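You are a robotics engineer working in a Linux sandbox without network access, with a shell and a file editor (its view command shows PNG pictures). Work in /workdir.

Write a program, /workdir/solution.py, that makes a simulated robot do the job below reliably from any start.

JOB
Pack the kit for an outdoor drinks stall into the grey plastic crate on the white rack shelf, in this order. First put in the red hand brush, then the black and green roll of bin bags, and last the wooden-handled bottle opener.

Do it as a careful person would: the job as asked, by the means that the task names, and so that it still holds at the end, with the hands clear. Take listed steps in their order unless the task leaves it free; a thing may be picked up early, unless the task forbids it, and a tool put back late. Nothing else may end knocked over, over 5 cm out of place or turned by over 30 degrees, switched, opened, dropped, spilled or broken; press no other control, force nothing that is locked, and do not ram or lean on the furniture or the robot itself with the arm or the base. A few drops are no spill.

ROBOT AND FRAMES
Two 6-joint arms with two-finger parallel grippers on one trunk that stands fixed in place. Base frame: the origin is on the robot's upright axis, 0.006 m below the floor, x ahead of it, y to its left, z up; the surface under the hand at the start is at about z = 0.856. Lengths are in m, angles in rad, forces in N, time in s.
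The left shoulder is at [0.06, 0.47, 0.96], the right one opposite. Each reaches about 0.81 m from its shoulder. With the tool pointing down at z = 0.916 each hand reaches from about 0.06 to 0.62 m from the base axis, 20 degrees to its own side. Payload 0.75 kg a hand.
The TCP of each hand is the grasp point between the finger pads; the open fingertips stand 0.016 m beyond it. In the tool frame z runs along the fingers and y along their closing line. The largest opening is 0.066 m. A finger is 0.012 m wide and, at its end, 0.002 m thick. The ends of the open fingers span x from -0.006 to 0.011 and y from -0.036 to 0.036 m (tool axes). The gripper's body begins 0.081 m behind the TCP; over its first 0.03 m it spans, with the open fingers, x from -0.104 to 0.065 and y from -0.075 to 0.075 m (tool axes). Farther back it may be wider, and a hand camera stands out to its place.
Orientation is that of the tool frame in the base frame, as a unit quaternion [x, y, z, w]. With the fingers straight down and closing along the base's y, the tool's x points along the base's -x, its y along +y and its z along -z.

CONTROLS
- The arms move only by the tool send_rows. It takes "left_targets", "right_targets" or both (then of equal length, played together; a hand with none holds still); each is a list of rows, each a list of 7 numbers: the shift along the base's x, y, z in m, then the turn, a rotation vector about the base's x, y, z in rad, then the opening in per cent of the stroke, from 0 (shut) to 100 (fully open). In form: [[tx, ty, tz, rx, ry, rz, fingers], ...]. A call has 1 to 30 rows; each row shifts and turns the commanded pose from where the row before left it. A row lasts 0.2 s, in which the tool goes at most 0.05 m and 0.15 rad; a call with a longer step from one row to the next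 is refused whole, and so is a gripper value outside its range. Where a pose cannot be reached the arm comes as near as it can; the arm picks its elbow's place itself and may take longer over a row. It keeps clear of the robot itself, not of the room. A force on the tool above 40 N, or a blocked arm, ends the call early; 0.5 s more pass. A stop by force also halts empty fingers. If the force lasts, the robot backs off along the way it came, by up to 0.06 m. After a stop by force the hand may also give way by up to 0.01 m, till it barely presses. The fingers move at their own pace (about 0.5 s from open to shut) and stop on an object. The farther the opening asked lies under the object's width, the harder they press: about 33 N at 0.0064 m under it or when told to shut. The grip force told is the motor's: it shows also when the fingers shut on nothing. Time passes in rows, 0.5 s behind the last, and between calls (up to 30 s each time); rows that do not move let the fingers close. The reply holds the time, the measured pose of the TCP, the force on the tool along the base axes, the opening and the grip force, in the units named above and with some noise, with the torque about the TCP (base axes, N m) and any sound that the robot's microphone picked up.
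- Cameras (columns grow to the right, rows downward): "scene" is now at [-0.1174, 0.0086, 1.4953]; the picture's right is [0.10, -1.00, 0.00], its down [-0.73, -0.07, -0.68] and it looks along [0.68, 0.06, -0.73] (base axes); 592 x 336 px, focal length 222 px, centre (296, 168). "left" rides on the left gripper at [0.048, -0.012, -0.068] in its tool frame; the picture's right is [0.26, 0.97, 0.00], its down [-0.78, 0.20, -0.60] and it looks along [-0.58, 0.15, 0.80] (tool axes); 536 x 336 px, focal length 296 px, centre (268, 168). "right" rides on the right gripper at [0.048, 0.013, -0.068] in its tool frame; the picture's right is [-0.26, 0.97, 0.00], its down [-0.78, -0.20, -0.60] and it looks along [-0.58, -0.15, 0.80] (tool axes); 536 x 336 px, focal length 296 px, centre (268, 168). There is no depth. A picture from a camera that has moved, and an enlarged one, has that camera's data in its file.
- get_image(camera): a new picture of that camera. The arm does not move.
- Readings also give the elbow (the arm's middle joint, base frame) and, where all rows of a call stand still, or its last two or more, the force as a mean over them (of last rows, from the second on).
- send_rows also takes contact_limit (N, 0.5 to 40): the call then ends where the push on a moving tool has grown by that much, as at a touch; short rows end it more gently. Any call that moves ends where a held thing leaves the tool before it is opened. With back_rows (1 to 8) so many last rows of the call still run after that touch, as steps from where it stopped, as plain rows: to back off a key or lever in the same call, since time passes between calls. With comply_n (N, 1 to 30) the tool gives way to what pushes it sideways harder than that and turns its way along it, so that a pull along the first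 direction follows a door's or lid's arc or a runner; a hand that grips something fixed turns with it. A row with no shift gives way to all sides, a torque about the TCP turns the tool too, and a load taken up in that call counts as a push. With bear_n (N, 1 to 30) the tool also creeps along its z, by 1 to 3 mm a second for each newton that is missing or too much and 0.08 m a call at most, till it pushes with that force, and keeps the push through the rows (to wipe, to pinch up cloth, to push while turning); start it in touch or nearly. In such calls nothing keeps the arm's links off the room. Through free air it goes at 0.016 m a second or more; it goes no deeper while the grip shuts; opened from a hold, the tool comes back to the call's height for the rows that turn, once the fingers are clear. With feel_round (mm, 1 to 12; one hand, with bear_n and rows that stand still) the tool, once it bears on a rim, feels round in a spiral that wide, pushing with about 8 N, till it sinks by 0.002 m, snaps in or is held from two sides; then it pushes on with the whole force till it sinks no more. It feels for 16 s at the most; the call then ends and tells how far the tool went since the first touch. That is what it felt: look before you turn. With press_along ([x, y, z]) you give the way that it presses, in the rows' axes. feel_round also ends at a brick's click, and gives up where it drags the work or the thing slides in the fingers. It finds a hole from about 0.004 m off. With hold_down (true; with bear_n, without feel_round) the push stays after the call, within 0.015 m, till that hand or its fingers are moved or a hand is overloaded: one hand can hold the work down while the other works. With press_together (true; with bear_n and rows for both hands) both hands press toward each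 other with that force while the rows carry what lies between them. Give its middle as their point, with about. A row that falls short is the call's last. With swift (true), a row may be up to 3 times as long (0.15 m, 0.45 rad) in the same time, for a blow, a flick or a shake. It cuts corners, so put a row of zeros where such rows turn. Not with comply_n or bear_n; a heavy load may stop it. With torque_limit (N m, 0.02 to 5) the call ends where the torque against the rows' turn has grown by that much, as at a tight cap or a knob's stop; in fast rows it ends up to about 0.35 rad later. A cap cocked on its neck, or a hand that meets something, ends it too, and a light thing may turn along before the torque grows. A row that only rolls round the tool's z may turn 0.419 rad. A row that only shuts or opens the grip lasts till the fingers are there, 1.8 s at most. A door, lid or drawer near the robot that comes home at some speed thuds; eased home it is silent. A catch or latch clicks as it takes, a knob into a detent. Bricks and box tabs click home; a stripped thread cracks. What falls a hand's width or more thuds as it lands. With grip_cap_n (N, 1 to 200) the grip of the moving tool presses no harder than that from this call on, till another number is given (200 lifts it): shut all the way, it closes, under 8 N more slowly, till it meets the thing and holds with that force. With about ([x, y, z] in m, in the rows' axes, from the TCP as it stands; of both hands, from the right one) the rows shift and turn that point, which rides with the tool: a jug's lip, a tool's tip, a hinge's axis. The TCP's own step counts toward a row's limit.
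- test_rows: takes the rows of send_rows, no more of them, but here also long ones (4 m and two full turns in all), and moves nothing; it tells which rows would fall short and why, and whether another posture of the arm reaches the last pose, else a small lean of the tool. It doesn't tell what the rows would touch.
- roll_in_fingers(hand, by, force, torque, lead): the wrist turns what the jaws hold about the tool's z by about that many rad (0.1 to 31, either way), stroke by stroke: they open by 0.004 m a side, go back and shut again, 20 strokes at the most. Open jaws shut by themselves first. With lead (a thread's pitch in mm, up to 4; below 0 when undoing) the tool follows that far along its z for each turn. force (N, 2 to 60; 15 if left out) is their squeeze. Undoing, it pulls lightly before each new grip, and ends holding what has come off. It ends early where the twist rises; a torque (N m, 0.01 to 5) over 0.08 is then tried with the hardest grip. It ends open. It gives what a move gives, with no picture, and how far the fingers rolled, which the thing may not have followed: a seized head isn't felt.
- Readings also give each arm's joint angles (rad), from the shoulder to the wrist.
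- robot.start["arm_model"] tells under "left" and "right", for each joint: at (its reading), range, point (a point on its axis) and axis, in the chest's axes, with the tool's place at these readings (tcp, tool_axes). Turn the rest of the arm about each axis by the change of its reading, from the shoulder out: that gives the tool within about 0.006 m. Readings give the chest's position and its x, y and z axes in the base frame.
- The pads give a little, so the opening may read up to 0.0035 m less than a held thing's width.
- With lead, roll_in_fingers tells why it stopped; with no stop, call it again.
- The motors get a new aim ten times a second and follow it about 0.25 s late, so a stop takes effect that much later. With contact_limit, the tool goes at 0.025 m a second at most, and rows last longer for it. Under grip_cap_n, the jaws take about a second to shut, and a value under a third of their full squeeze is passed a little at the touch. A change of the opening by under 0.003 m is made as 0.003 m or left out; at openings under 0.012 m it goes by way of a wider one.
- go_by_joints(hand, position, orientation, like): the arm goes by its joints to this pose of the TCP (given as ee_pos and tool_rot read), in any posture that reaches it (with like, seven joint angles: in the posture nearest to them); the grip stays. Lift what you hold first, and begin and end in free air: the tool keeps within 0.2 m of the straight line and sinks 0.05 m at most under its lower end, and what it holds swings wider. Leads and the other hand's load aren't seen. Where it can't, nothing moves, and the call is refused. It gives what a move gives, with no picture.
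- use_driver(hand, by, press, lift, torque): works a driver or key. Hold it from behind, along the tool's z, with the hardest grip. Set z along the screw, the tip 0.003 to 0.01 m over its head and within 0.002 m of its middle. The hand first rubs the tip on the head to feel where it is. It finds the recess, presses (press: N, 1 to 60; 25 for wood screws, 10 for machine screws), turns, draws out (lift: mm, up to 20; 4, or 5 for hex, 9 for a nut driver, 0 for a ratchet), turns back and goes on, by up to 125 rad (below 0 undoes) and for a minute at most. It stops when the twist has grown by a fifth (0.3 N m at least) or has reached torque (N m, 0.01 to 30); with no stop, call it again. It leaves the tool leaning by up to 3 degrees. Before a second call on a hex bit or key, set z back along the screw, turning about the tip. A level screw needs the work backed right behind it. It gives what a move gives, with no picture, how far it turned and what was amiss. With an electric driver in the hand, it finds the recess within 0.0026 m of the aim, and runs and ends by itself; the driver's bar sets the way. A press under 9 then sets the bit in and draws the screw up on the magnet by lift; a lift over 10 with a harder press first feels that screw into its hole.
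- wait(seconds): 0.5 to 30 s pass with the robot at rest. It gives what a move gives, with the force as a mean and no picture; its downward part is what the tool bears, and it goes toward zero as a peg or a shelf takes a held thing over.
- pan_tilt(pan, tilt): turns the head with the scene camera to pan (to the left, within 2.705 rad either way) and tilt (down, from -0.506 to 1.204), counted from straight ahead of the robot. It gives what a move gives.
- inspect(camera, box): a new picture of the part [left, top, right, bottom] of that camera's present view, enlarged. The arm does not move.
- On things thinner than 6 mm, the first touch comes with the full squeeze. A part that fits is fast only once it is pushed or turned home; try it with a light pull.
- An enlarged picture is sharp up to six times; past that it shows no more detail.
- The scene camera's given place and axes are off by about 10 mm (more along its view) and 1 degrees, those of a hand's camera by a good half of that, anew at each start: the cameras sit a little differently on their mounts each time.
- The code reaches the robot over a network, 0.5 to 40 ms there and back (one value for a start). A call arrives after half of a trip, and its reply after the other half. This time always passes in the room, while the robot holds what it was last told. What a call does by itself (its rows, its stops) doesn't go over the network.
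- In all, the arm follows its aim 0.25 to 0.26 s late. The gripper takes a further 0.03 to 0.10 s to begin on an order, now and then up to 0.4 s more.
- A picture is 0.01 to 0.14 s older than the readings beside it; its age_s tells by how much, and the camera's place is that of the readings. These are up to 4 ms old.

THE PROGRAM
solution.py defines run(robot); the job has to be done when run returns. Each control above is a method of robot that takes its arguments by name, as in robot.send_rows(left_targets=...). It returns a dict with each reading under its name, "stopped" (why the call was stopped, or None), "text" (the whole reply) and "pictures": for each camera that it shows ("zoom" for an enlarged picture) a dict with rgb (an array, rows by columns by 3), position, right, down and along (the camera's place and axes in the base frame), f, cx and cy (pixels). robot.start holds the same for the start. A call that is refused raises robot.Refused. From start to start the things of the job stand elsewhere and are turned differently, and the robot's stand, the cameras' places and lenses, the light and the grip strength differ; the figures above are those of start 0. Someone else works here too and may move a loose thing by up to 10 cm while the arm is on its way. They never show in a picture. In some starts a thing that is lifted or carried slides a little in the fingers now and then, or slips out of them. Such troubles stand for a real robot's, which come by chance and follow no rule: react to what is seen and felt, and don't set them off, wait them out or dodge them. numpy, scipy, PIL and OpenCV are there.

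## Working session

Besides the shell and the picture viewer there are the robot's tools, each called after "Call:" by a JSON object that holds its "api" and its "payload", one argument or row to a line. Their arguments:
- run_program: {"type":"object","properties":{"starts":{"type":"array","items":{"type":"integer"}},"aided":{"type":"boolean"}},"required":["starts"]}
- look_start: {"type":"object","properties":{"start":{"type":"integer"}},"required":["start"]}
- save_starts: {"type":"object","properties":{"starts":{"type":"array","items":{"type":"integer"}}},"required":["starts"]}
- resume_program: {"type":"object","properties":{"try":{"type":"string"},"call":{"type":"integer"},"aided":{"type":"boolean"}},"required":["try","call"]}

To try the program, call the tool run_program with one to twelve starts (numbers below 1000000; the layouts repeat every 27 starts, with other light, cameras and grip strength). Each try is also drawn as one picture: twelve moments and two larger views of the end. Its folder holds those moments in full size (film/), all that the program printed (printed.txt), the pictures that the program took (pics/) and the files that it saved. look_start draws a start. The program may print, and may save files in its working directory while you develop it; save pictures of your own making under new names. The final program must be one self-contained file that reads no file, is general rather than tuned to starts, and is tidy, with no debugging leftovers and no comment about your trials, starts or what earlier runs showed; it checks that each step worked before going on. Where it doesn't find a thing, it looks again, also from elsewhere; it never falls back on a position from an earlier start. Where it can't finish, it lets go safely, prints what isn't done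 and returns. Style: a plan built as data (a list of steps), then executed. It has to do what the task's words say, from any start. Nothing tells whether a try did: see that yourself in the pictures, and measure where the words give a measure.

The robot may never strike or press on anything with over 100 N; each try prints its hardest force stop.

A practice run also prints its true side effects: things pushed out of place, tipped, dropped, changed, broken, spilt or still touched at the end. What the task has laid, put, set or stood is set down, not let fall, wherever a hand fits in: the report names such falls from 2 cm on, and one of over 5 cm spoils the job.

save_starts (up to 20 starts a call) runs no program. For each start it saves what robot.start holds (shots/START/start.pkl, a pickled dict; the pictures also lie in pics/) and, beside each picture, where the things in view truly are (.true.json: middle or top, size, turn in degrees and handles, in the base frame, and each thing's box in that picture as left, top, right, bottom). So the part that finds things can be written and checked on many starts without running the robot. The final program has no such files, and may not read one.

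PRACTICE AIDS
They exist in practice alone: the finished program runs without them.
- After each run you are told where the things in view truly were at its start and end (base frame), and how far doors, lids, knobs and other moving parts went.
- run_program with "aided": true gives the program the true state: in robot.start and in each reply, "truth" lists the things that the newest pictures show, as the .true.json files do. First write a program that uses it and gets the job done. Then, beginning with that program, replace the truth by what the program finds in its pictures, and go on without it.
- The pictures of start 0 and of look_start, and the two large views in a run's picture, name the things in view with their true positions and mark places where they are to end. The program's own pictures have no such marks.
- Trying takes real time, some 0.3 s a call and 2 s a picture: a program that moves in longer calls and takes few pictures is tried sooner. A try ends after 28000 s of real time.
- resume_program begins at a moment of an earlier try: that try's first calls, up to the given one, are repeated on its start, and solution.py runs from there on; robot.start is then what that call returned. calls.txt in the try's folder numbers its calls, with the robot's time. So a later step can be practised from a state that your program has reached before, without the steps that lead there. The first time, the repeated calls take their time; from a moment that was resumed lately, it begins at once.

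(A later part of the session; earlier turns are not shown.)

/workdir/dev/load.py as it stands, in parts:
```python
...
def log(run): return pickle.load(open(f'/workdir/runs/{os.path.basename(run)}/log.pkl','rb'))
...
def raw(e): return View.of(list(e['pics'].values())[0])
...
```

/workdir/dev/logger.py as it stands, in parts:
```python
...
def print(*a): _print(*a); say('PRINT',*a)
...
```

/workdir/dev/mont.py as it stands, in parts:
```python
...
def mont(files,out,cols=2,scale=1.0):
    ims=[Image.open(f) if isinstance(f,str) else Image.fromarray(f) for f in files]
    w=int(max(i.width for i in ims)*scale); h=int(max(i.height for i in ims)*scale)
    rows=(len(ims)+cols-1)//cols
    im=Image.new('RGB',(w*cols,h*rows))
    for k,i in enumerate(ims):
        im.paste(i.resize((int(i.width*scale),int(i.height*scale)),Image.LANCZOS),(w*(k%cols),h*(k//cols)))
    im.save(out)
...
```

```bash
cd /workdir && cat parts/40_arm.py parts/50_plan.py
```

```text
# ---------------------------------------------------------------- the arms' reach and shape

SHOULDER = {"left": np.array([0.06, 0.47, 0.96]), "right": np.array([0.06, -0.47, 0.96])}
PARK = {"left": np.array([0.22, 0.39, 1.15]), "right": np.array([0.22, -0.48, 1.15])}
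DOWN = np.diag([-1.0, 1.0, -1.0])
UPPER_ARM, FOREARM, WRIST_TO_TCP = 0.306, 0.3, 0.2
MAX_STRETCH, MAX_BEND, MAX_ROLL = 0.585, 2.13, 2.9
STROKE, TIP = 0.066, 0.016


def posture(hand, position, rotation):
    """Elbow and wrist, the arm's stretch, and the bend and roll of the wrist joints."""
    wrist = position - WRIST_TO_TCP * rotation[..., 2]
    line = wrist - SHOULDER[hand]
    stretch, hinge = norm(line), unit(np.cross(Z, line))
    cosine = np.clip((UPPER_ARM ** 2 + stretch ** 2 - FOREARM ** 2) / (2 * UPPER_ARM * stretch), -1, 1)
    elbow = SHOULDER[hand] + UPPER_ARM * (cosine[..., None] * unit(line) + np.sqrt(
        1 - cosine ** 2)[..., None] * np.cross(unit(line), hinge))
    forearm = unit(wrist - elbow)
    bend = np.arccos(np.clip((forearm * rotation[..., 2]).sum(-1), -1, 1))
    axis = np.cross(forearm, rotation[..., 2])
    roll = np.arctan2((axis * rotation[..., 0]).sum(-1), (axis * rotation[..., 1]).sum(-1))
    return elbow, wrist, stretch, bend, roll


def within_reach(hand, position, rotation, max_roll=MAX_ROLL):
    _, _, stretch, bend, roll = posture(hand, position, rotation)
    return ((stretch <= MAX_STRETCH) & (stretch > 0.2) & (bend <= MAX_BEND) & (bend > 0.25)
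            & (np.abs(roll) <= max_roll))


def eased(hand, positions, rotations):
    """The rotations, leaned away from the shoulder just as far as the arm needs."""
    axis = unit(np.cross(rotations[..., 2], positions - SHOULDER[hand]))
    low, high = np.zeros(positions.shape[:-1]), np.full(positions.shape[:-1], 1.28)
    for lean in range(8):
        middle = (low + high) / 2 if lean else low
        _, _, stretch, bend, _ = posture(hand, positions, turn(axis * middle[..., None]) @ rotations)
        fine = (stretch <= MAX_STRETCH) & (bend <= MAX_BEND)
        low, high = np.where(fine, low, middle), np.where(fine, middle, high)
    return turn(axis * high[..., None]) @ rotations


def chain(start, end, count):
    return np.linspace(start, end, count)


def hand_spheres(width):
    """The gripper at an opening, as rows of x, y, z and radius in the tool frame."""
    parts = [chain([0, 0, -0.11, 0.032], [0, 0, -0.21, 0.036], 5),
             chain([-0.04, 0, -0.12, 0.02], [-0.085, 0, -0.108, 0.032], 3),
             [[0.05, 0, -0.073, 0.021]]]
    for side in (-1, 1):
        inner = side * width / 2
        parts.append(chain([side * 0.014, -0.064, -0.086, 0.016], [side * 0.014, 0.064, -0.086, 0.016], 7))
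        for x in (-1, 1):
            parts.append(chain([x * 0.004, inner + side * 0.001, 0.013, 0.003],
                               [x * 0.018, inner + side * 0.014, -0.052, 0.014], 5))
    return np.concatenate(parts)


def thing_spheres(kind):
    length, width, height = kind.size
    radius = min(width, height) / 2
    ys = sorted({radius - width / 2, width / 2 - radius})
    zs = [radius] if height < 2.5 * radius else [radius, height - radius]
    points = grid(chain(radius * 0.8 - length / 2, length / 2 - radius * 0.8, int(length / 0.022)), ys, zs)
    return np.column_stack([points, np.full(len(points), radius)])


def moved(spheres, positions, rotations):
    """Centres of spheres that ride on frames at the given poses."""
    return positions[..., None, :] + spheres[..., :3] @ np.swapaxes(rotations, -1, -2)


def arm_spheres(hand, positions, rotations, spheres):
    """Centres and radii of the tool's spheres and of the forearm."""
    elbow, wrist = posture(hand, positions, rotations)[:2]
    share = np.array([0.12, 0.24, 0.38, 0.55, 0.75, 1.0])[:, None]
    forearm = wrist[..., None, :] + share * (elbow - wrist)[..., None, :]
    return (np.concatenate([moved(spheres, positions, rotations), forearm], -2),
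            np.concatenate([spheres[:, 3], 0.034 + 0.02 * share[:, 0] ** 2]))


def box_distance(x, y, half, rounding=0.0):
    dx, dy = np.abs(x) - half[0] + rounding, np.abs(y) - half[1] + rounding
    return joined(dx, dy) - rounding


def joined(a, b):
    """Signed distance to a solid from the distances along two square directions."""
    return np.hypot(np.maximum(a, 0), np.maximum(b, 0)) + np.minimum(np.maximum(a, b), 0)


def thing_distance(points, thing):
    x, y, z = np.moveaxis(local(points, thing.pose), -1, 0)
    length, width, height = thing.kind.size
    rounding = 0.3 * min(width, height)
    return joined(box_distance(x, y, (length / 2, width / 2)) + rounding, z - height + rounding) - rounding


class Room:
    """What is known of the shelf and of everything on it."""

    def __init__(self, crate, things=(), pillars=(), edge=None):
        self.crate = crate
        self.things = dict(things)
        self.pillars = list(pillars)
        self.edge = edge

    @property
    def shelf(self):
        return self.crate[2]

    def in_crate(self, point):
        return bool((np.abs(local(point[:3], self.crate)[:2]) < CRATE_INNER).all())

    def move_crate(self, pose):
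        """Take a new pose for the crate and what lies in it; how far it has moved."""
        pose = np.array([*pose[:2], self.shelf, self.crate[3] + wrap(pose[3] - self.crate[3], np.pi)])
        for thing in self.things.values():
            if self.in_crate(thing.pose):
                thing.pose = np.array([*placed(local(thing.pose[None, :3], self.crate), pose)[0],
                                       thing.pose[3] + pose[3] - self.crate[3]])
        shift, self.crate = pose[:3] - self.crate[:3], pose
        return shift

    def behind_edge(self, points):
        return points[..., :2] @ self.edge[:2] - self.edge[2]

    def gap(self, centres, radii, ignore=None):
        """The least distance of each set of spheres from the crate and the things."""
        x, y, z = np.moveaxis(local(centres, self.crate), -1, 0)
        ring = np.maximum(box_distance(x, y, CRATE_OUTER, 0.015), -box_distance(x, y, CRATE_INNER, 0.05))
        distance = joined(ring, z - CRATE_HEIGHT)
        for name, thing in self.things.items():
            if name != ignore:
                distance = np.minimum(distance, thing_distance(centres, thing))
        for middle, radius, height in self.pillars:
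            distance = np.minimum(distance, joined(norm(centres[..., :2] - middle) - radius, z - height))
        return (distance - radii).min(-1)


# ---------------------------------------------------------------- choosing grips, spots and ways

HOVER = 0.045
RELAY_COST = 2.5
SPOTS = 1000
LAYING_LEANS = (-0.85, -0.75, -0.65, -0.55, 0.55, 0.65, 0.75, 0.85)


def tightness(gap):
    """The cost of passing something this closely."""
    return np.exp(np.minimum((0.02 - gap) / 0.006, 12))


def grips_for(kind):
    """Each grip as the tool's position and rotation in the thing's frame, and its cost."""
    index, pitch, flip = grid(range(len(kind.grip_points)), span(kind.max_pitch, 0.175), (0, np.pi)).T
    points = np.array(kind.grip_points)[index.astype(int)]
    cost = 0.7 * (pitch / kind.max_pitch) ** 2 + 15 * norm(points - points[0])
    return points, about(Y, pitch) @ about(Z, flip) @ DOWN, cost


def lift_direction(rotation):
    """The most upward direction in the plane between the fingers."""
    return unit(Z - rotation[..., 2:, 1] * rotation[..., 1])


def opening(kind, picking):
    return min(STROKE, kind.grip_width + (0.03 if picking or kind.laid else 0.014))


def held_spheres(kind, grip):
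    """A held thing's spheres in the tool frame."""
    points, rotations, _ = grips_for(kind)
    body = thing_spheres(kind)
    centres = (body[:, :3] - points[:, None]) @ rotations
    return np.dstack([centres, np.broadcast_to(body[:, 3], centres.shape[:2])])[grip]


def loaded_spheres(kind, grip):
    return np.concatenate([hand_spheres(kind.grip_width), held_spheres(kind, grip)])


@dataclass
class Options:
    """Ways for one hand to take or leave a thing that rests at pose, one per row."""
    pose: np.ndarray
    spot: np.ndarray
    grip: np.ndarray
    lean: np.ndarray
    position: np.ndarray
    rotation: np.ndarray
    cost: np.ndarray

    def __getitem__(self, rows):
        return Options(*(column[rows] for column in vars(self).values()))

    def __len__(self):
        return len(self.cost)

    def plus(self, cost):
        return replace(self, cost=self.cost + cost)

    def best_per(self, key):
        order = np.argsort(self.cost)
        order = order[np.isfinite(self.cost[order])]
        return self[order[np.sort(np.unique(key[order], return_index=True)[1])]]

    def least(self, key, count):
        table = np.full(count, np.inf)
        np.minimum.at(table, key, self.cost)
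        return table


def options_at(room, hand, kind, poses, picking, laying=False):
    """All reachable ways to pick a thing up from, or set it down at, the given poses.

    A thing is laid on its side by leaning it over on its foot's edge, past its balance.
    """
    points, rotations, grip_cost = grips_for(kind)
    leans = span(kind.pick_lean if picking else kind.drop_lean, 0.15)
    spot, grip, lean = grid(range(len(poses)), range(len(points)), LAYING_LEANS if laying else leans).T
    spot, grip = spot.astype(int), grip.astype(int)
    frame = about(Z, poses[spot, 3])
    leaned = frame @ about(X, lean)
    _, width, height = kind.size
    if laying:
        pivot, rest = (np.sign(lean)[:, None] * Y * size / 2 for size in (width, height))
        cost = 5 * (LAYING_LEANS[-1] - np.abs(lean))
    else:
        pivot = rest = np.broadcast_to(Z * height / 2, (len(lean), 3))
        cost = (lean / (0.3 if picking else 0.5)) ** 2
    position = poses[spot, :3] + (frame @ rest[..., None] + leaned @ (points[grip] - pivot)[..., None])[..., 0]
    found = Options(poses[spot], spot, grip, lean, position, leaned @ rotations[grip], cost + grip_cost[grip])
    found = found[within_reach(hand, found.position, found.rotation, MAX_ROLL - 0.2)]
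    found = found.plus((np.maximum(posture(hand, found.position, found.rotation)[2] - 0.55, 0) / 0.03) ** 2)
    centres, radii = arm_spheres(hand, found.position, found.rotation, hand_spheres(opening(kind, picking)))
    above = centres[..., 2] - radii - found.pose[:, 2:3]
    lift = np.maximum(0, -above.min(-1))[:, None]
    found.position += lift * Z
    found = found.plus(tightness(room.gap(centres + lift[:, None] * Z, radii, kind.name))
                       + tightness((above + lift)[:, radii > 0.015].min(-1) + 0.005) + 60 * lift[:, 0])
    return found[found.cost < 60]


def with_way_in(room, hand, kind, found):
    """The options with the cost of lowering the thing past the crate's rim added."""
    spheres, held = hand_spheres(opening(kind, False)), held_spheres(kind, found.grip)
    gap = room.gap(moved(held, found.position, found.rotation), held[..., 3], kind.name)
    for rise in (0.0, 0.05, 0.1, 0.15):
        position = found.position + HOVER * lift_direction(found.rotation) + rise * Z
        rotation = eased(hand, position, found.rotation)
        gap = np.minimum(gap, room.gap(*arm_spheres(hand, position, rotation, spheres), kind.name))
        gap = np.minimum(gap, room.gap(moved(held, position, rotation), held[..., 3], kind.name))
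    tilt = np.arccos(np.clip((rotation[..., 2] * found.rotation[..., 2]).sum(-1), -1, 1))
    return found.plus(tightness(gap) + (tilt / 0.7) ** 2)


def crate_spots(room, kind):
    """Poses on the crate's floor at which the thing fits between the walls."""
    spots = grid(span(0.16, 0.01), span(0.11, 0.01), [CRATE_FLOOR], np.radians(np.arange(0, 360, 15)))
    cosine, sine = np.abs(np.cos(spots[:, 3])), np.abs(np.sin(spots[:, 3]))
    length, width, _ = kind.size
    extent = np.column_stack([length * cosine + width * sine, length * sine + width * cosine]) / 2
    spots = spots[(np.abs(spots[:, :2]) + extent < CRATE_INNER - 0.014).all(1)]
    return np.column_stack([placed(spots[:, :3], room.crate), spots[:, 3] + room.crate[3]])


def relay_spots(room, kind):
    """Free poses on the shelf between the two arms, and the cost of each."""
    spots = grid(np.arange(0.2, 0.52, 0.02), span(0.18, 0.03), [room.shelf], np.radians(np.arange(0, 360, 22.5)))
    body = thing_spheres(kind)
    centres = placed(body[:, :3], spots)
    gap = np.minimum(room.gap(centres, body[:, 3], kind.name) - 0.005, room.behind_edge(spots) / 2.5)
    gap = np.minimum(gap, room.behind_edge(centres).min(1))
    free = (np.abs(local(spots[:, :3], room.crate)[:, :2]) > CRATE_OUTER).any(1) & (gap > 0.008)
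    return spots[free], tightness(gap[free])


def packed_kind(kind, lean=1.0):
    return kind.laid[int(lean < 0)] if kind.laid else kind


class Planner:
    """Chooses where each thing goes and which hand takes it there."""

    def __init__(self, room):
        self.room = room
        self.cache = {}

    def drops(self, hand, kind):
        """Ways to set a thing down in the crate, beside what lies there already."""
        room = self.room
        key = (hand, kind, tuple(room.crate))
        if key not in self.cache:
            empty = Room(room.crate, pillars=room.pillars)
            spots = crate_spots(empty, packed_kind(kind))
            spots = spots[norm(spots[:, :2] - SHOULDER[hand][:2]) < (0.77 if kind.laid else 0.69)]
            spots = np.random.default_rng(0).permutation(spots)[:SPOTS]
            found = options_at(empty, hand, kind, spots, False, bool(kind.laid))
            found = found[found.cost < found.least(found.spot, len(spots))[found.spot] + 3]
            self.cache[key] = with_way_in(empty, hand, kind, found)
        found = self.cache[key]
        packed = [t for name, t in room.things.items() if name != kind.name and room.in_crate(t.pose)]
        return found.plus(self.crowding(self.swept(kind, found), packed)) if packed else found

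    @staticmethod
    def swept(kind, found):
        """Spheres of the opened hand and of the thing set down; things may lie close."""
        spheres, body = hand_spheres(opening(kind, False)), thing_spheres(packed_kind(kind))
        centres = [moved(spheres, found.position, found.rotation), placed(body[:, :3], found.pose)]
        return np.concatenate(centres, 1), np.concatenate([spheres[:, 3] - 0.006, body[:, 3] - 0.008])

    @staticmethod
    def crowding(swept, things):
        centres, radii = swept
        return sum(tightness((thing_distance(centres, thing) - radii).min(-1)) for thing in things)

    def picks(self, hand, thing):
        return options_at(self.room, hand, thing.kind, thing.pose[None], True)

    def pick_costs(self, hand, thing):
        """The cost of each grip for a hand; a relay makes any grip possible."""
        found = self.picks(hand, thing)
        return np.minimum(found.least(found.grip, len(grips_for(thing.kind)[0])), RELAY_COST + 1)

    def outlook(self, thing):
        """The best way to each spot in the crate, by either hand."""
        parts = []
        for hand in SHOULDER:
            found = self.drops(hand, thing.kind)
            found = found.plus(self.pick_costs(hand, thing)[found.grip]).best_per(found.spot)
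            parts.append(found[found.cost < 25])
        found = Options(*(np.concatenate(pair) for pair in zip(*(vars(part).values() for part in parts))))
        return packed_kind(thing.kind), found, self.swept(thing.kind, found)

    def cost_of_rest(self, outlooks, newest):
        """The least cost of packing the remaining things once one more lies in the crate."""
        narrowed = []
        for kind, found, (centres, radii) in outlooks:
            found = found.plus(self.crowding((centres, radii), [newest]))
            narrowed.append((kind, found[found.cost < 50], (centres[found.cost < 50], radii)))
        if not narrowed:
            return 0.0
        kind, found, _ = narrowed[0]
        least = 50.0 * len(narrowed)
        for row in np.argsort(found.cost)[:40]:
            if found.cost[row] < least:
                least = min(least, found.cost[row] + self.cost_of_rest(narrowed[1:], Thing(kind, found.pose[row])))
        return least

    def drops_with_rest(self, hand, thing, outlooks):
        found = self.drops(hand, thing.kind)
        rest = np.full(SPOTS, np.inf)
        likely = found.plus(self.pick_costs(hand, thing)[found.grip]).best_per(found.spot)
        for option in likely[:120 if outlooks[1:] else 400]:
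            rest[option.spot] = self.cost_of_rest(outlooks, Thing(packed_kind(thing.kind), option.pose))
        return found.plus(rest[found.spot])

    def best_move(self, thing, later, relay_cost):
        """The hand, the pick and the drop that bring a thing into the crate or to a relay spot."""
        kind, things = thing.kind, self.room.things
        outlooks = [self.outlook(things[other.name]) for other in later if other.name in things]
        drops = {hand: self.drops_with_rest(hand, thing, outlooks) for hand in SHOULDER}
        spots, spot_cost = relay_spots(self.room, kind)
        choices, count = [], len(grips_for(kind)[0])
        for hand, other in itertools.permutations(SHOULDER):
            picks = self.picks(hand, thing)
            if not len(picks):
                continue
            onward = options_at(self.room, other, kind, spots, True)
            onward = onward.plus(drops[other].least(drops[other].grip, count)[onward.grip])
            relays = options_at(self.room, hand, kind, spots, False)
            relays = relays.plus((onward.least(onward.spot, len(spots)) + spot_cost)[relays.spot]
                                 + relay_cost + (relays.lean / 0.3) ** 2)
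            for goal in (drops[hand], relays):
                choices += [(option.cost, hand, picks[np.where(picks.grip == option.grip, picks.cost, np.inf).argmin()], option)
                            for option in goal.plus(picks.least(picks.grip, count)[goal.grip]).best_per(goal.grip)[:5]]
        best = (np.inf, None)
        for cost, hand, pick, drop in sorted(choices, key=lambda choice: choice[0]):
            if cost < best[0] - 1.5:
                cost += route(self.room, hand, raised(pick), raised(drop), loaded_spheres(kind, pick.grip), kind.name)[0]
                best = min(best, (cost, (hand, pick, drop)), key=lambda choice: choice[0])
        if best[1] is None:
            raise Trouble(f"neither hand can move the {kind.name} from where it lies")
        return best[1]


def leg(start, end, laps=0):
    """Poses from one to the next; laps adds whole turns about the vertical."""
    (p0, r0), (p1, r1) = start, end
    change = r1 @ r0.T
    yaw = np.arctan2(change[1, 0] - change[0, 1], change[0, 0] + change[1, 1])
    yaw -= laps * np.copysign(2 * np.pi, yaw)
    tilt = turn_between(r0, about(Z, -yaw) @ r1)
    count = int(max(norm(p1 - p0) / 0.015, (abs(yaw) + norm(tilt)) / 0.08)) + 1
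    share = np.arange(1, count + 1) / count
    return p0 + share[:, None] * (p1 - p0), about(Z, share * yaw) @ turn(share[:, None] * tilt) @ r0


def route(room, hand, start, end, spheres, ignore=None):
    """The cost and the poses of the best way up, across and down between two poses."""
    (p0, r0), (p1, r1) = start, end
    lowest = max(p0[2], p1[2])
    heights = [lowest] + [z for z in room.shelf + np.arange(0.12, 0.37, 0.03) if z > lowest + 0.01]
    corner = np.array([p0[0], p1[1], 0]) if p0[0] < p1[0] else np.array([p1[0], p0[1], 0])
    inward = [unit((SHOULDER[hand] - p) * [1, 1, 0]) for p in (p0, p1)]
    best = (np.inf, None)
    for height, laps, back, bulge in itertools.product(heights, (0, 1), (0.0, 0.3, -0.12), (0.0, 0.5)):
        tops = [p + (height - p[2]) * (Z + back * way) for p, way in zip((p0, p1), inward)]
        across, turning = leg((tops[0], r0), (tops[1], r1), laps)
        share = np.arange(1, len(across) + 1)[:, None] / len(across)
        across = across + bulge * np.sin(np.pi * share) * (corner - (p0 + p1) / 2) * [1, 1, 0]
        legs = [leg(start, (tops[0], r0)), (across, turning), leg((tops[1], r1), end)]
        positions, wanted = (np.concatenate(part) for part in zip(*legs))
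        rotations = eased(hand, positions, wanted)
        roll = posture(hand, positions, rotations)[4]
        if not within_reach(hand, positions, rotations, 3.02).all() or np.abs(np.diff(roll)).max() > 1:
            continue
        centres, radii = arm_spheres(hand, positions, rotations, spheres)
        gaps = np.minimum(room.gap(centres, radii, ignore), (centres[..., 2] - radii).min(-1) - room.shelf + 0.005)
        from_ends = np.minimum(norm(positions - p0), norm(positions - p1))
        cost = tightness(gaps).max() + tightness(gaps - 0.04 * np.minimum(from_ends, 0.25)).sum() / 8
        cost += norm(np.diff(positions, axis=0)).sum() + 0.3 * norm(turn_between(wanted, rotations)).max()
        if cost < best[0]:
            best = (cost, (positions, rotations))
    return best


def raised(option, height=HOVER):
    return option.position + height * lift_direction(option.rotation), option.rotation


RIM_OPENING = 0.05


def rim_grip(room, shift):
    """The cost, the hand and the pose of the best grip on the rim for sliding the crate."""
    way, half = local(room.crate[:3] + shift, room.crate)[:2], (CRATE_INNER + CRATE_OUTER) / 2
    wall = np.argmax(np.abs(way) / half)
    limit = np.where(np.arange(2) == wall, half, half - 0.05)
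    point = np.clip(way * half[wall] / abs(way[wall]), -limit, limit)
    side, pitch, lean, flip = grid((-1, 1), span(0.7, 0.175), span(0.3, 0.1), (0, np.pi)).T
    positions = placed(np.column_stack([side[:, None] * point, np.full(len(side), CRATE_HEIGHT - 0.008)]), room.crate)
    rotations = (about(Z, room.crate[3] + (1 - wall) * np.pi / 2) @ about(X, lean) @ about(Y, pitch)
                 @ about(Z, flip) @ DOWN)
    spheres, choices = hand_spheres(RIM_OPENING), []
    for hand in SHOULDER:
        cost = (pitch / 0.5) ** 2 + (lean / 0.15) ** 2
        cost += tightness(room.gap(*arm_spheres(hand, positions, rotations, spheres[spheres[:, 3] > 0.015])))
        for share in (0, 1):
            cost[~within_reach(hand, positions + share * shift + 0.01 * Z, rotations, MAX_ROLL - 0.2)] = np.inf
        choices.append((cost.min(), hand, positions[cost.argmin()], rotations[cost.argmin()]))
    return min(choices, key=lambda choice: choice[0])


def helpful_shift(room, thing):
    """How to slide the crate if it is out of reach or stands too close to the thing; else None."""
    outside = {name: other for name, other in room.things.items() if not room.in_crate(other.pose)}
    bodies = [(placed(thing_spheres(other.kind)[:, :3], other.pose), thing_spheres(other.kind)[:, 3])
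              for other in outside.values()]
    bodies += [(np.array([[*middle, room.shelf]]), radius) for middle, radius, _ in room.pillars]

    def clearances(shift):
        bare = Room(room.crate + [*shift, 0])
        corners = placed(grid((-1, 1), (-1, 1), [0]) * [*CRATE_OUTER, 0], bare.crate)
        return np.array([bare.gap(*body) for body in bodies] + [room.behind_edge(corners).min() - 0.03])

    def awkwardness(shift):
        after = Room(room.crate + [*shift, 0], outside, room.pillars)
        floor = placed(grid(span(0.138, 0.023), span(0.088, 0.022), [0]), after.crate)
        distance = min(norm((floor - shoulder)[:, :2]).min() for shoulder in SHOULDER.values())
        picking = min(Planner(after).picks(hand, thing).cost.min(initial=300) for hand in SHOULDER)
        return picking + min(np.exp((distance - 0.52) / 0.016), 1000 * distance - 400)

    best, before = (awkwardness(np.zeros(3)) - 7, None), clearances(np.zeros(3))
    for length, angle in grid(np.arange(0.03, 0.11, 0.015), np.radians(np.arange(0, 360, 22.5))):
        shift, cost = about(Z, angle) @ X * length, 30 * length
        if cost < best[0] and (clearances(shift) >= np.minimum(before - 0.003, 0.02)).all():
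            cost += awkwardness(shift) + rim_grip(room, shift)[0]
            best = min(best, (cost, shift), key=lambda choice: choice[0])
    return best[1]
```

```bash
cd /workdir && cat parts/60_body.py parts/70_job.py
```

```text
# ---------------------------------------------------------------- the robot

class Slipped(Trouble):
    """The held thing left the fingers."""


class Stopped(Trouble):
    """The arm was stopped by force."""


def led(hand, positions, rotations, lead):
    """Commands that lead the poses by the play which friction leaves in shoulder and elbow.

    lead is how far these two joints are led at the first pose; the last lead is returned too.
    """
    elbow, wrist = posture(hand, positions, rotations)[:2]
    outward = (wrist - SHOULDER[hand]) * [1, 1, 0]
    upper, fore = (np.arctan2(link[:, 2], (link * unit(outward)).sum(1))
                   for link in (elbow - SHOULDER[hand], wrist - elbow))
    leads = [lead]
    for change, reach in zip(np.diff([upper, fore - upper]).T, norm(outward)[1:]):
        leads.append(np.clip(leads[-1] + [8, 3] * change, -0.002, [0.075 * reach, 0.011]))
    for pivot, angle in zip((elbow, SHOULDER[hand]), np.transpose(leads)[::-1]):
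        raising = turn(np.cross(unit(outward), Z) * angle[:, None])
        positions, rotations = pivot + (raising @ (positions - pivot)[..., None])[..., 0], raising @ rotations
    return positions, rotations, leads[-1]


def paced(positions, rotations, pace):
    """Poses along a way, one for each row, that start and end gently."""
    shifts, turns = np.diff(positions, axis=0), turn_between(rotations[:-1], rotations[1:])
    lengths = np.maximum(norm(shifts) / 0.03, norm(turns) / 0.13) + 1e-6
    marks = np.concatenate([[0], np.cumsum(lengths)])
    count = int(marks[-1] / pace) + (3 if marks[-1] > pace else 1)
    speeds = np.minimum(np.minimum(np.arange(1, count + 1), np.arange(count, 0, -1)), 3)
    stops = np.concatenate([[0], np.cumsum(speeds)]) / speeds.sum() * marks[-1]
    index = np.clip(np.searchsorted(marks, stops) - 1, 0, len(lengths) - 1)
    share = ((stops - marks[index]) / lengths[index])[:, None]
    return positions[index] + share * shifts[index], turn(share * turns[index]) @ rotations[index]


class Arm:
    """One arm's controls in terms of poses and openings."""

    def __init__(self, body, hand):
        self.body, self.hand = body, hand
        self.opening = STROKE
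        self.lead = np.zeros(2)

    def reading(self, name):
        return np.array(self.body.now[f"{self.hand}_{name}"])

    @property
    def pose(self):
        return self.reading("ee_pos"), Rotation.from_quat(self.reading("tool_rot")).as_matrix()

    def send(self, steps):
        """Play the steps, split where they are too long for a row, and come to rest."""
        fingers = float(np.clip(100 * self.opening / STROKE, 0, 100))
        rows = []
        for step in [*steps, np.zeros(6), np.zeros(6)]:
            parts = int(max(norm(step[:3]) / 0.049, norm(step[3:]) / 0.149)) + 1
            rows += [[*map(float, step / parts), fingers]] * parts
        for first in range(0, len(rows), 30):
            stopped = self.body.call("send_rows", **{self.hand + "_targets": rows[first:first + 30]})["stopped"]
            if stopped:
                self.lead = np.zeros(2)
                raise (Slipped if "left the tool" in stopped else Stopped)(stopped)

    def feels_friction(self):
        """In an arm that is nearly straight, friction reads as a large force along it."""
        _, wrist, stretch, _, _ = posture(self.hand, *self.pose)
        return stretch > 0.55 and norm(np.cross(self.reading("force"), unit(wrist - SHOULDER[self.hand]))) < 22

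    def follow(self, positions, rotations, pace=1.0):
        """Move from the measured pose through the given ones."""
        for tries_left in range(4, -1, -1):
            way = [np.concatenate([[now], coming]) for now, coming in zip(self.pose, (positions, rotations))]
            points, frames, self.lead = led(self.hand, *paced(*way, pace), self.lead)
            try:
                return self.send(np.column_stack([np.diff(points, axis=0), turn_between(frames[:-1], frames[1:])]))
            except Stopped:
                if not (tries_left and self.feels_friction()):
                    raise
            position, rotation = self.pose
            done = np.argmin(norm(positions - position) + 0.2 * norm(turn_between(rotation, rotations)))
            positions, rotations, pace = positions[done:], rotations[done:], pace * 0.7

    def go(self, position, rotation, pace=1.0):
        positions, rotations = leg(self.pose, (position, rotation))
        self.follow(positions, eased(self.hand, positions, rotations), pace)

    def set_fingers(self, width, stages=1):
        start = self.reading("width")
        for self.opening in np.linspace(start, width, stages + 1)[1:]:
            self.send([])

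    def touch(self, position, rotation, above, below):
        """Come down on a pose in small steps till the hand stalls; how high above it that is."""
        step = 0.004
        self.go(position + above * Z, rotation, 0.4)
        heights = [self.pose[0][2] - position[2]]
        while len(heights) < 4 or heights[-4] - heights[-1] > step or heights[-2] - heights[-1] > step / 3:
            if heights[-1] < -below:
                return None
            self.go(self.pose[0] - step * Z, self.pose[1])
            heights.append(self.pose[0][2] - position[2])
        self.send([np.concatenate([2 * step * Z, np.zeros(3)])])
        return heights[-1]


class Body:
    """The robot's arms, head and cameras, and its newest readings."""

    def __init__(self, robot):
        self.robot = robot
        self.now = dict(robot.start)
        self.arms = {hand: Arm(self, hand) for hand in SHOULDER}
        self.mount = {camera: np.zeros(6) for camera in ("scene", *SHOULDER)}
        self.first_view = View.of(robot.start["pictures"]["scene"])
        self.first_head = robot.start["head pan, tilt"]

    def call(self, control, **arguments):
        try:
            reply = getattr(self.robot, control)(**arguments)
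        except self.robot.Refused as refusal:
            raise Trouble(f"{control} was refused: {refusal}") from None
        self.now.update(reply)
        return reply

    def turn_head(self, pan, tilt):
        self.call("pan_tilt", pan=float(pan), tilt=float(np.clip(tilt, -0.5, 1.2)))

    def look_at(self, points):
        """An enlarged view of the head camera that takes in the given points."""
        (pan, tilt), (first_pan, first_tilt) = self.now["head pan, tilt"], self.first_head
        turned = about(Z, pan) @ about(Y, tilt - first_tilt) @ about(Z, -first_pan)
        whole = self.first_view
        lever = 0.1 * whole.axes[:, 2]
        whole = replace(whole, axes=turned @ whole.axes, position=whole.position + turned @ lever - lever)
        pixels = whole.mounted(self.mount["scene"]).project(np.asarray(points))
        low = np.clip(pixels.min(0), 0, whole.size - 40)
        high = np.clip(pixels.max(0), low + 40, whole.size)
        reply = self.call("inspect", camera="scene", box=[int(value) for value in (*low, *high)])
        return View.of(reply["pictures"]["zoom"]).mounted(self.mount["scene"])

    def hand_view(self, hand):
        return View.of(self.call("get_image", camera=hand)["pictures"][hand]).mounted(self.mount[hand])


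# ---------------------------------------------------------------- the job

ORDER = (BRUSH, ROLL, OPENER)
ATTEMPTS = 9
LOOK_HEIGHT = 0.085


class Job:
    """The steps of the job; each one checks its result and raises Trouble if it failed."""

    def __init__(self, robot):
        self.body = Body(robot)
        self.arms = self.body.arms
        self.eyes = Eyes(self.body)
        self.room = self.planner = None
        self.packed = []
        self.held = None
        self.slid = np.zeros(3)

    def clear_view(self):
        for hand, arm in self.arms.items():
            arm.go(PARK[hand], DOWN)

    def survey(self):
        self.room = self.eyes.survey()
        self.planner = Planner(self.room)

    def way(self, arm, end, spheres, ignore=None):
        poses = route(self.room, arm.hand, arm.pose, end, spheres, ignore)[1]
        if poses is None:
            raise Trouble(f"the {arm.hand} hand has no way to its goal")
        return poses

    def travel(self, arm, end):
        arm.follow(*self.way(arm, end, hand_spheres(arm.opening)))

    def park(self):
        for hand, arm in self.arms.items():
            if norm(arm.pose[0] - PARK[hand]) > 0.04:
                self.travel(arm, (PARK[hand], DOWN))

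    def slide_crate(self, shift):
        """Take the crate by its rim and slide it over the shelf."""
        cost, hand, position, rotation = rim_grip(self.room, shift)
        if not np.isfinite(cost):
            raise Trouble("the crate's rim is out of reach")
        arm, up = self.arms[hand], lift_direction(rotation)
        arm.opening = RIM_OPENING
        self.travel(arm, (position + 0.06 * up, rotation))
        if self.eyes.crate_moved():
            return
        for height in (0.03, 0.0):
            arm.go(position + height * up, rotation, 0.4)
        arm.set_fingers(0.02)
        before = self.room.crate
        try:
            for _ in range(2):
                arm.go(position + shift, rotation, 0.15)
        finally:
            self.release(arm, RIM_OPENING)
            self.park()
            self.eyes.crate_moved()
            self.slid += (self.room.crate - before)[:3]

    def aim(self, arm, thing, pick):
        """Hover over a thing and correct the pick by what the hand camera sees."""
        arm.opening = STROKE
        self.travel(arm, raised(pick, LOOK_HEIGHT))
        for _ in range(3):
            seen = self.eyes.close_up(arm.hand, thing)
            if seen is None:
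                break
            twist = about(Z, seen.pose[3] - thing.pose[3])
            position = seen.pose[:3] + twist @ (pick.position - thing.pose[:3])
            settled = norm(position - pick.position) < 0.012
            thing, pick = seen, replace(pick, pose=seen.pose, position=position, rotation=twist @ pick.rotation)
            if settled:
                return pick
            arm.go(*raised(pick, LOOK_HEIGHT), 0.5)
        raise Trouble(f"the {thing.kind.name} is not where it was seen")

    def check_grip(self, arm, kind):
        if not 0.55 * kind.grip_width < arm.reading("width") < kind.grip_width + 0.012:
            raise Slipped(f"the {kind.name} is not in the fingers")

    def take(self, arm, thing, pick):
        kind, pick = thing.kind, self.aim(arm, thing, pick)
        arm.opening = opening(kind, True)
        arm.go(*raised(pick), 0.4)
        if pick.position[2] - pick.pose[2] < TIP + 0.009:
            height = arm.touch(pick.position, pick.rotation, 0.016, 0.025)
            if height is None:
                raise Trouble(f"the fingers found no shelf beside the {kind.name}")
        else:
            for height in (0.02, 0.0):
                arm.go(*raised(pick, height), 0.4)
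        arm.set_fingers(0)
        self.check_grip(arm, kind)
        self.held = (arm, kind, pick)
        arm.go(*raised(pick), 0.25)
        self.check_grip(arm, kind)

    def put(self, arm, kind, drop):
        """Carry the held thing to a drop, set it down by touch and let go of it."""
        into_crate = self.room.in_crate(drop.pose)
        positions, rotations = self.way(arm, raised(drop), loaded_spheres(kind, drop.grip), kind.name)
        top = np.flatnonzero(positions[:, 2] > positions[:, 2].max() - 1e-4)[-1]
        arm.follow(positions[:top + 1], rotations[:top + 1], 0.7)
        if into_crate and self.eyes.crate_moved():
            drops = self.planner.drops(arm.hand, kind)
            drops = drops[(drops.grip == drop.grip) & (drops.cost < 25)]
            if not len(drops):
                raise Trouble("the crate was moved out of reach")
            return self.put(arm, kind, drops[drops.cost.argmin()])
        arm.follow(positions[top:], rotations[top:], 0.5)
        self.check_grip(arm, kind)
        height = arm.touch(drop.position, drop.rotation, 0.022, 0.035)
        if height is None:
            raise Trouble(f"nothing bears the {kind.name} where it was to be set down")
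        laying = into_crate and kind.laid
        self.held = None
        self.room.things[kind.name] = Thing(packed_kind(kind, drop.lean) if laying else kind, drop.pose)
        self.release(arm, opening(kind, False), 3 if laying else 2)

    @staticmethod
    def release(arm, width, stages=1):
        arm.set_fingers(width, stages)
        position, rotation = arm.pose
        arm.go(position + 0.06 * lift_direction(rotation), rotation, 0.3)

    def free_hands(self):
        """Put back what is still held, open the fingers and park the arms."""
        if self.held:
            arm, kind, pick = self.held
            try:
                self.check_grip(arm, kind)
                self.put(arm, kind, pick)
            except Slipped:
                pass
            except Trouble:
                arm.touch(*arm.pose, 0.0, arm.pose[0][2] - self.room.shelf)
            finally:
                self.held = None
        for arm in self.arms.values():
            if arm.opening == 0:
                self.release(arm, min(STROKE, arm.reading("width") + 0.02))
        self.park()

    def pack(self, kind):
        later, relay_cost = ORDER[ORDER.index(kind) + 1:], RELAY_COST
        for attempt in range(ATTEMPTS + 1):
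            thing = self.eyes.locate(kind, later)
            if self.room.in_crate(thing.pose):
                return
            if attempt == ATTEMPTS:
                raise Trouble(f"the {kind.name} is still outside the crate")
            try:
                shift = helpful_shift(self.room, thing)
                if shift is not None:
                    self.slide_crate(shift)
                else:
                    hand, pick, drop = self.planner.best_move(thing, later, relay_cost)
                    self.take(self.arms[hand], thing, pick)
                    self.put(self.arms[hand], thing.kind, drop)
                    self.eyes.confirm(hand, kind)
                    relay_cost += 15
            except Trouble as trouble:
                print(f"Looking again: {trouble}")
            self.free_hands()

    def return_crate(self):
        for _ in range(3):
            if norm(self.slid) > 0.02:
                self.slide_crate(-self.slid)
        if norm(self.slid) > 0.035:
            raise Trouble("the crate is not back in its place")


PLAN = [("move the arms out of the view", Job.clear_view),
        ("find the crate", Job.survey),
        *[(f"put the {kind.name} into the crate", Job.pack, kind) for kind in ORDER],
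        ("leave the crate in its place", Job.return_crate),
        ("clear the hands", Job.free_hands)]


def run(robot):
    job = Job(robot)
    for number, (_, action, *arguments) in enumerate(PLAN):
        try:
            action(job, *arguments)
        except Trouble as trouble:
            print(f"Stopped: {trouble}. Not done: " + "; ".join(step[0] for step in PLAN[number:-1]))
            try:
                if job.room:
                    job.free_hands()
                    job.return_crate()
            except Trouble as further:
                print(f"Could not tidy up: {further}")
            return
    print("The brush, the bin bags and the opener are in the crate.")
```

```bash
cd /workdir && cat dev/eyes_aided.py dev/logger.py dev/load.py dev/ed.py dev/t12.py dev/brief.py dev/mont.py
```

```text
def around(p,half,top): return p[:3]+grid((-half,half),(-half,half),(0,top))
class Eyes:
    def __init__(s,body): s.body=body
    def overview(s): return s.body.look_at([[0.17,0.42,0.9],[0.2,-0.58,0.85],[0.9,0.4,1.05]])
    def survey(s):
        B=s.body; B.turn_head(0,0.8); v=s.overview()
        sc,cr=search_crate(v,np.array([0.6,0.08,0.85]),0.24,np.arange(0,np.pi,0.06))
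        corners=placed(grid((-.22,.22),(-.17,.17),(0,.18)),cr); d=cr[:3]+.09*Z-v.position
        pan,tilt=np.arctan2(d[1],d[0]),np.arctan2(-d[2],norm(d[:2])); vs=[]
        for a in ((pan+.55,tilt),(pan,tilt-.28),(pan-.55,tilt),(0,tilt+.28),(0,.8)):
            B.turn_head(*a); vs.append(B.look_at(corners))
        cr,m=fit_crate(vs,cr); sup=np.array([crate_support(w.mounted(m),cr) for w in vs]); B.mount['scene']=m
        say('crate err',mm((cr-tp('order crate'))[:3]),'%.1f'%np.degrees(wrap(cr[3]-tp('order crate')[3],np.pi)),'sup %.2f'%sup.min())
        for h in SHOULDER: B.hand_view(h)
        cur=TR.get('right curtain') or dict(axis=[1.,0],centre=[.6,.58]); ax=unit(np.array(cur['axis'][:2])); post=np.array(cur['centre'][:2])+0.03*ax-0.133*np.array([-ax[1],ax[0]])
        s.room=Room(tp('order crate'),pillars=[(post,0.06,2)],edge=np.r_[ax,post@ax-0.31]); return s.room
    def crate_moved(s):
        s.body.look_at(around(s.room.crate,.3,.18)); c=tp('order crate'); d=c-s.room.crate
        if norm(d[:2])+.2*abs(wrap(d[3],np.pi))<.008: return False
        say('  CRATE MOVED',mm(d)); s.room.move_crate(c); return True
    def thing(s,k):
        t=TR[k.name]; p=tp(k.name)
        if s.room.in_crate(p): p[2]+=CRATE_FLOOR
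        if k.name==BRUSH.name: k=BRUSH if t['tilt']<45 else BRUSH.laid[int(local(np.array(t['handles'][0]),p)[1]>0)]
        return Thing(k,p)
    def locate(s,kind,later):
        tag=TAG[0]; s.crate_moved(); TAG[0]=tag; s.overview()
        for k in (kind,*later): s.room.things[k.name]=s.thing(k)
        if not s.room.in_crate(tp(kind.name)): s.body.look_at(around(tp(kind.name),kind.size[0]/2+.03,.08))
        return s.room.things[kind.name]
    def close_up(s,h,th):
        s.body.hand_view(h); p=tp(th.kind.name)
        if norm((p-th.pose)[:2])>.02: say('  MOVED',mm(p-th.pose)); return None
        return Thing(th.kind,p)
    def confirm(s,h,k):
        s.body.hand_view(h); t=TR[k.name]; d=s.room.things[k.name]
        say('  rest',mm(local(np.array(t['centre']),d.pose)),'%.0f'%np.degrees(wrap(np.radians(t['yaw'])-d.pose[3])),'tilt',t['tilt'],'crate',mm(tp('order crate')-s.room.crate))

import pickle, traceback, time, zlib
np.set_printoptions(precision=3,suppress=True,linewidth=200)
LOG=[]; TR={}; OUT=[None]; TAG=['']; JOB=[None]; _print=print
def say(*a): _print(*a,file=OUT[0],flush=True)
def print(*a): _print(*a); say('PRINT',*a)
def tp(n):
    t=TR[n]; return np.array([*t['centre'][:2],TR['order crate']['foot_top_z'][0],np.radians(t['yaw'])])
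def mm(v): return '['+' '.join('%.0f'%(1000*x) for x in np.ravel(v))+']'
def hook(cls,name,before=None,after=None):
    old=getattr(cls,name); static=isinstance(cls.__dict__[name],staticmethod)
    def new(*a,**k):
        if before: before(*a,**k)
        r=old(*a,**k)
        if after: after(r,*a,**k)
        return r
    setattr(cls,name,staticmethod(new) if static else new)
def _called(r,B,c,**k):
    for t in r.get('truth',[]): TR[t['name']]=t
    if r['pictures']: LOG.append(dict(tag=TAG[0],pics=r['pictures'],truth=dict(TR),seen=[t['name'] for t in r.get('truth',[])],now={k:v for k,v in B.now.items() if k not in('pictures','truth','arm_model')},mount=dict(B.mount),
        room=JOB[0].room and dict(crate=JOB[0].room.crate,edge=JOB[0].room.edge,pillars=JOB[0].room.pillars,things={n:(t.kind.size,t.kind.grip_points,t.pose) for n,t in JOB[0].room.things.items()})))
    if r['stopped']: say('  STOPPED t=%.0f'%r['t'],r['stopped'][:70],[(mm(a.pose[0]),'%.3f'%posture(h,*a.pose)[2],a.reading('force')) for h,a in B.arms.items() if h in r['stopped']])
    for l in r['text'].split('\n'):
        if any(w in l for w in('short','sound','heard','thud')): say('  TEXT',l[:150])
hook(Body,'call',after=_called)
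hook(Job,'__init__',before=lambda j,r:JOB.__setitem__(0,j))
for _n in ('survey','locate','close_up','confirm','crate_moved'):
    hook(Eyes,_n,before=lambda e,*a,_n=_n:TAG.__setitem__(0,_n+' '+' '.join(getattr(getattr(x,'kind',x),'name','') for x in a).strip()))
def _move(r,pl,th,*a):
    h,p,d=r; k=th.kind
    say('t=%.0f'%JOB[0].body.now['t'],k.name,h,'crate' if pl.room.in_crate(d.pose) else 'relay','cost %.0f/%.0f'%(p.cost,d.cost),'pitch %.0f'%np.degrees(np.arcsin(grips_for(k)[1][p.grip][0,2])),'lean %.2f %.2f'%(p.lean,d.lean),'exp',mm((Z*k.size[2]/2-grips_for(k)[0][p.grip])@grips_for(k)[1][p.grip]),'from',mm(p.pose),'to',mm(d.pose))
hook(Planner,'best_move',after=_move)
TOUCH=[None]
def _t0(a,p,R,*x): TOUCH[0]=(p,Z,[])
def _t1(r,a,*x): say('  touch',' '.join(TOUCH[0][2]),'str %.3f'%posture(a.hand,*a.pose)[2],'err',mm(a.pose[0]-x[0])); TOUCH[0]=None
hook(Arm,'touch',_t0,_t1)
hook(Arm,'send',after=lambda r,a,s:TOUCH[0] and TOUCH[0][2].append('%.0f'%((a.pose[0]-TOUCH[0][0])@TOUCH[0][1]*1000)))
hook(Job,'slide_crate',lambda j,s:say('SLIDE',mm(s),'%.1f'%rim_grip(j.room,s)[0],rim_grip(j.room,s)[1],mm(j.room.crate)),lambda r,j,s:say('  slid',mm(j.slid),mm(j.room.crate)))
def rel(tag,a,k):
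    if not TR: return say('  ',tag,'w',mm(a.reading('width')))
    TAG[0]='rel'; p,R=a.pose; a.body.look_at(p+grid((-.25,.25),(-.25,.25),(-.05,.15))); LOG.pop(); t=TR[k.name]
    say('  ',tag,'rel',mm((np.array(t['centre'])-p)@R),'tilt',t['tilt'],'foot',mm(t['foot_top_z'][0]-tp('order crate')[2]),'w',mm(a.reading('width')))
CUR=[None]
hook(Job,'take',lambda j,a,t,p:CUR.__setitem__(0,t.kind),lambda r,j,a,t,p:rel('lifted',a,t.kind))
hook(Job,'release',lambda a,*x:a.opening==0 and rel('down',a,CUR[0]))
_run=run
def run(robot):
    OUT[0]=open('out.txt','w')
    for t in robot.start.get('truth',[]): TR[t['name']]=t
    try: _run(robot)
    except Exception: say(traceback.format_exc()[-900:])
    for e in LOG:
        for p in e['pics'].values(): p['rgb']=np.asarray(p['rgb'],np.uint8)
    pickle.dump(LOG,open('log.pkl','wb'))
import glob,pickle,json,sys,time,os
sys.path.insert(0,'/workdir/dev')
for f in sorted(glob.glob('/workdir/parts/[0-6]*.py')): exec(compile(open(f).read(),f,'exec'))
from mont import mont
np.set_printoptions(precision=3,suppress=True,linewidth=200)
NAMES={'brush':'hand brush','roll':'roll of bin bags','opener':'bottle opener','crate':'order crate'}
def true_thing(s,n):
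    for k in range(s%27,40,27):
        for t in json.load(open(f'/workdir/shots/{k}/pics/000_scene.true.json'))['things']:
            if t['name']==NAMES.get(n,n): return t
def true_pose(s,n):
    t=true_thing(s,n); return np.array([*t['centre'][:2],true_thing(s,'crate')['foot_top_z'][0],np.radians(t['yaw'])])
def perr(p,t,per=np.pi): return np.round(np.r_[(p[:3]-t[:3])*1000,np.degrees(wrap(p[3]-t[3],per))],1)
def start(s): return pickle.load(open(f'/workdir/shots/{s}/start.pkl','rb'))
def dots(im,px,col,r=0):
    for u in px.reshape(-1,2):
        if abs(u).max()<5000: cv2.circle(im,(int(round(u[0])),int(round(u[1]))),r,col,-1)
    return im
def log(run): return pickle.load(open(f'/workdir/runs/{os.path.basename(run)}/log.pkl','rb'))
def tpose(e,n):
    t=e['truth'][NAMES.get(n,n)]; return np.array([*t['centre'][:2],e['truth']['order crate']['foot_top_z'][0],np.radians(t['yaw'])])
def raw(e): return View.of(list(e['pics'].values())[0])
def mm(v): return '['+' '.join('%.0f'%(1000*x) for x in np.ravel(v))+']'
def sub(f,*pairs):
    s=open(f).read()
    for a,b in zip(pairs[::2],pairs[1::2]):
        assert s.count(a)==1,(f,a,s.count(a)); s=s.replace(a,b)
    open(f,'w').write(s)
from load import *
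def toolview(pic,now,h):
    v=View.of(pic); p,R=np.array(now[h+'_ee_pos']),Rotation.from_quat(now[h+'_tool_rot']).as_matrix()
    return replace(v,position=(v.position-p)@R,axes=R.T@v.axes)
if __name__=='__main__':
  L=log('012_start73'); e=[e for e in L if 'left' in e['pics']][0]; v=toolview(e['pics']['left'],e['now'],'left')
  O=[]
  for y,px in ((-.034,[(60,84),(165,77),(165,106),(100,208)]),(.034,[(470,180),(370,129),(357,152),(376,262)])):
    r=v.rays(np.array(px,float)); O.append(v.position+r*(y-v.position[1])/r[:,1:2])
  O=np.array(O); print(O)
  V=[]
  for run in sorted(glob.glob('runs/01[12]*')):
    L=log(run)
    for h in SHOULDER: V.append((h,[toolview(e['pics'][h],e['now'],h) for e in L if h in e['pics'] and e['now'][h+'_width']>.065]))
  for s in range(0,40):
    st=start(s)
    for h in SHOULDER: V.append((h,[toolview(st['pictures'][h],st,h)]))
  def pts(O,h):
    Q=O*[1,1 if h=='left' else -1,1]; t=(np.arange(12)+.5)/12
    return np.concatenate([q[i]+(q[i+1]-q[i])*t[:,None] for q in Q for i in range(3)]),np.concatenate([np.tile(unit(q[i+1]-q[i]),(12,1)) for q in Q for i in range(3)])
  for it in range(3):
    S=[];G=[]
    for h,vs in V:
        F=np.mean([edge_field(v.rgb) for v in vs],0); v=vs[0]; P,D=pts(O,h); sh=np.zeros(3)
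        for st,n,sg in ((.0015,10,3),(.0004,5,.8)):
            c=sh+grid(*[span(st*n,st)]*3); s=edge_support(blur(F,sg),*v.edges(P+c[:,None],D)).mean(1); sh=c[s.argmax()]
        S.append([*sh,s.max()]); px,nn=v.edges(P+sh,D); G.append((*nearest_edges(blur(np.mean([np.log(v.rgb.mean(2)+10) for v in vs],0),.8),px,nn,6),nn))
    S=np.array(S); ok=S[:,3]>.4
    def res(x):
        Q=O.copy(); Q[...,::2]+=x.reshape(2,4,2)
        return np.concatenate([((vs[0].project(pts(Q,h)[0]+s[:3])-g)*n).sum(1)*w/(w+.05) for (h,vs),s,(g,w,n),k in zip(V,S,G,ok) if k]+[x*3000])
    O[...,::2]+=least_squares(res,np.zeros(16),x_scale=.001,loss='soft_l1').x.reshape(2,4,2)+np.median(S[ok],0)[[0,2]]
    print(ok.mean(),np.percentile(S[:,3],[0,10,50]),'mean L/R',mm(S[::2][ok[::2],:3].mean(0)),mm(S[1::2][ok[1::2],:3].mean(0)),'sd',mm(S[ok,:3].std(0)),'max',mm(abs(S[ok,:3]).max(0)))
  print(np.round(O,4).tolist()); print(S[:24,3])
import sys,re
for f in sys.argv[1:]:
    print('==',f.split('/')[1],end=' ')
    for l in open(f+'/out.txt'):
        l=l.rstrip(); w=l.split()
        if not w: continue
        if l.startswith('t='): print('\n',re.sub(r' exp.*','',l).replace('roll of bin bags','roll').replace('hand brush','brush').replace('bottle opener','opener').replace('cost ','c').replace('pitch ','p').replace('lean ','l'),end=' |')
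        elif w[0]=='touch': i=w.index('str'); print(' T'+w[i-1],end='')
        elif w[0] in('lifted','down'): print(' '+w[0][0]+(':t%s,f%s'%(w[6],w[8][1:-1]) if len(w)>8 else '')+',w'+w[-1][1:-1],end='')
        elif w[0]=='rest': print(' '+' '.join(w[:7])+(' '+' '.join(w[7:]) if max(abs(int(x.strip('[]'))) for x in w[8:10])>3 else ''),end='')
        elif 'are in the crate' in l: print('\n OK',end='')
        else: print(' {'+l.strip()[:200]+'}',end='')
    print()
import sys
from PIL import Image
def mont(files,out,cols=2,scale=1.0):
    ims=[Image.open(f) if isinstance(f,str) else Image.fromarray(f) for f in files]
    w=int(max(i.width for i in ims)*scale); h=int(max(i.height for i in ims)*scale)
    rows=(len(ims)+cols-1)//cols
    im=Image.new('RGB',(w*cols,h*rows))
    for k,i in enumerate(ims):
        im.paste(i.resize((int(i.width*scale),int(i.height*scale)),Image.LANCZOS),(w*(k%cols),h*(k//cols)))
    im.save(out)
if __name__=='__main__':
    mont(sys.argv[4:],sys.argv[1],int(sys.argv[2]),float(sys.argv[3]))
```

```bash
cd /workdir && cat > dev/v1.py <<'E'
from load import *
R=sorted(glob.glob('runs/01[012]*'))
ims=[];hs=[]
for r in R:
    L=log(r); print(r,len(L),[(e['tag'][:10],raw(e).rgb.shape[:2],int(raw(e).f)) for e in L][8:13])
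    ims.append(raw(L[0]).rgb)
    hs+= [raw(e).rgb for e in L if e['tag'].startswith('close_up')]
mont(ims[2:14],'/tmp/a.png',3,0.85); print(len(hs))
mont(hs[10::4][:16],'/tmp/b.png',4,0.7)
E
OMP_NUM_THREADS=1 python3 dev/v1.py | cut -c1-220 | tail -4
```

```text
Traceback (most recent call last):
  File "/workdir/dev/v1.py", line 5, in <module>
    L=log(r); print(r,len(L),[(e['tag'][:10],raw(e).rgb.shape[:2],int(raw(e).f)) for e in L][8:13])
                               ~^^^^^^^
TypeError: tuple indices must be integers or slices, not str
```

View /tmp/a.png

```text
The path /tmp/a.png does not exist. Please provide a valid path.
```

View /tmp/b.png

```text
The path /tmp/b.png does not exist. Please provide a valid path.
```

```bash
cd /workdir && sed -i "s/01\[012\]/01[12]/; s/ims\[2:14\]/ims/" dev/v1.py && OMP_NUM_THREADS=1 python3 dev/v1.py | cut -c1-260 | tail -3
```

```text
runs/012_start73 42 [('crate_move', (336, 592), 603), ('locate han', (336, 592), 403), ('locate han', (336, 592), 801), ('close_up h', (336, 536), 295), ('crate_move', (336, 592), 603)]
runs/012_start74 66 [('crate_move', (336, 592), 576), ('locate han', (336, 592), 392), ('locate han', (336, 592), 666), ('close_up h', (336, 536), 295), ('crate_move', (336, 592), 576)]
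74
```

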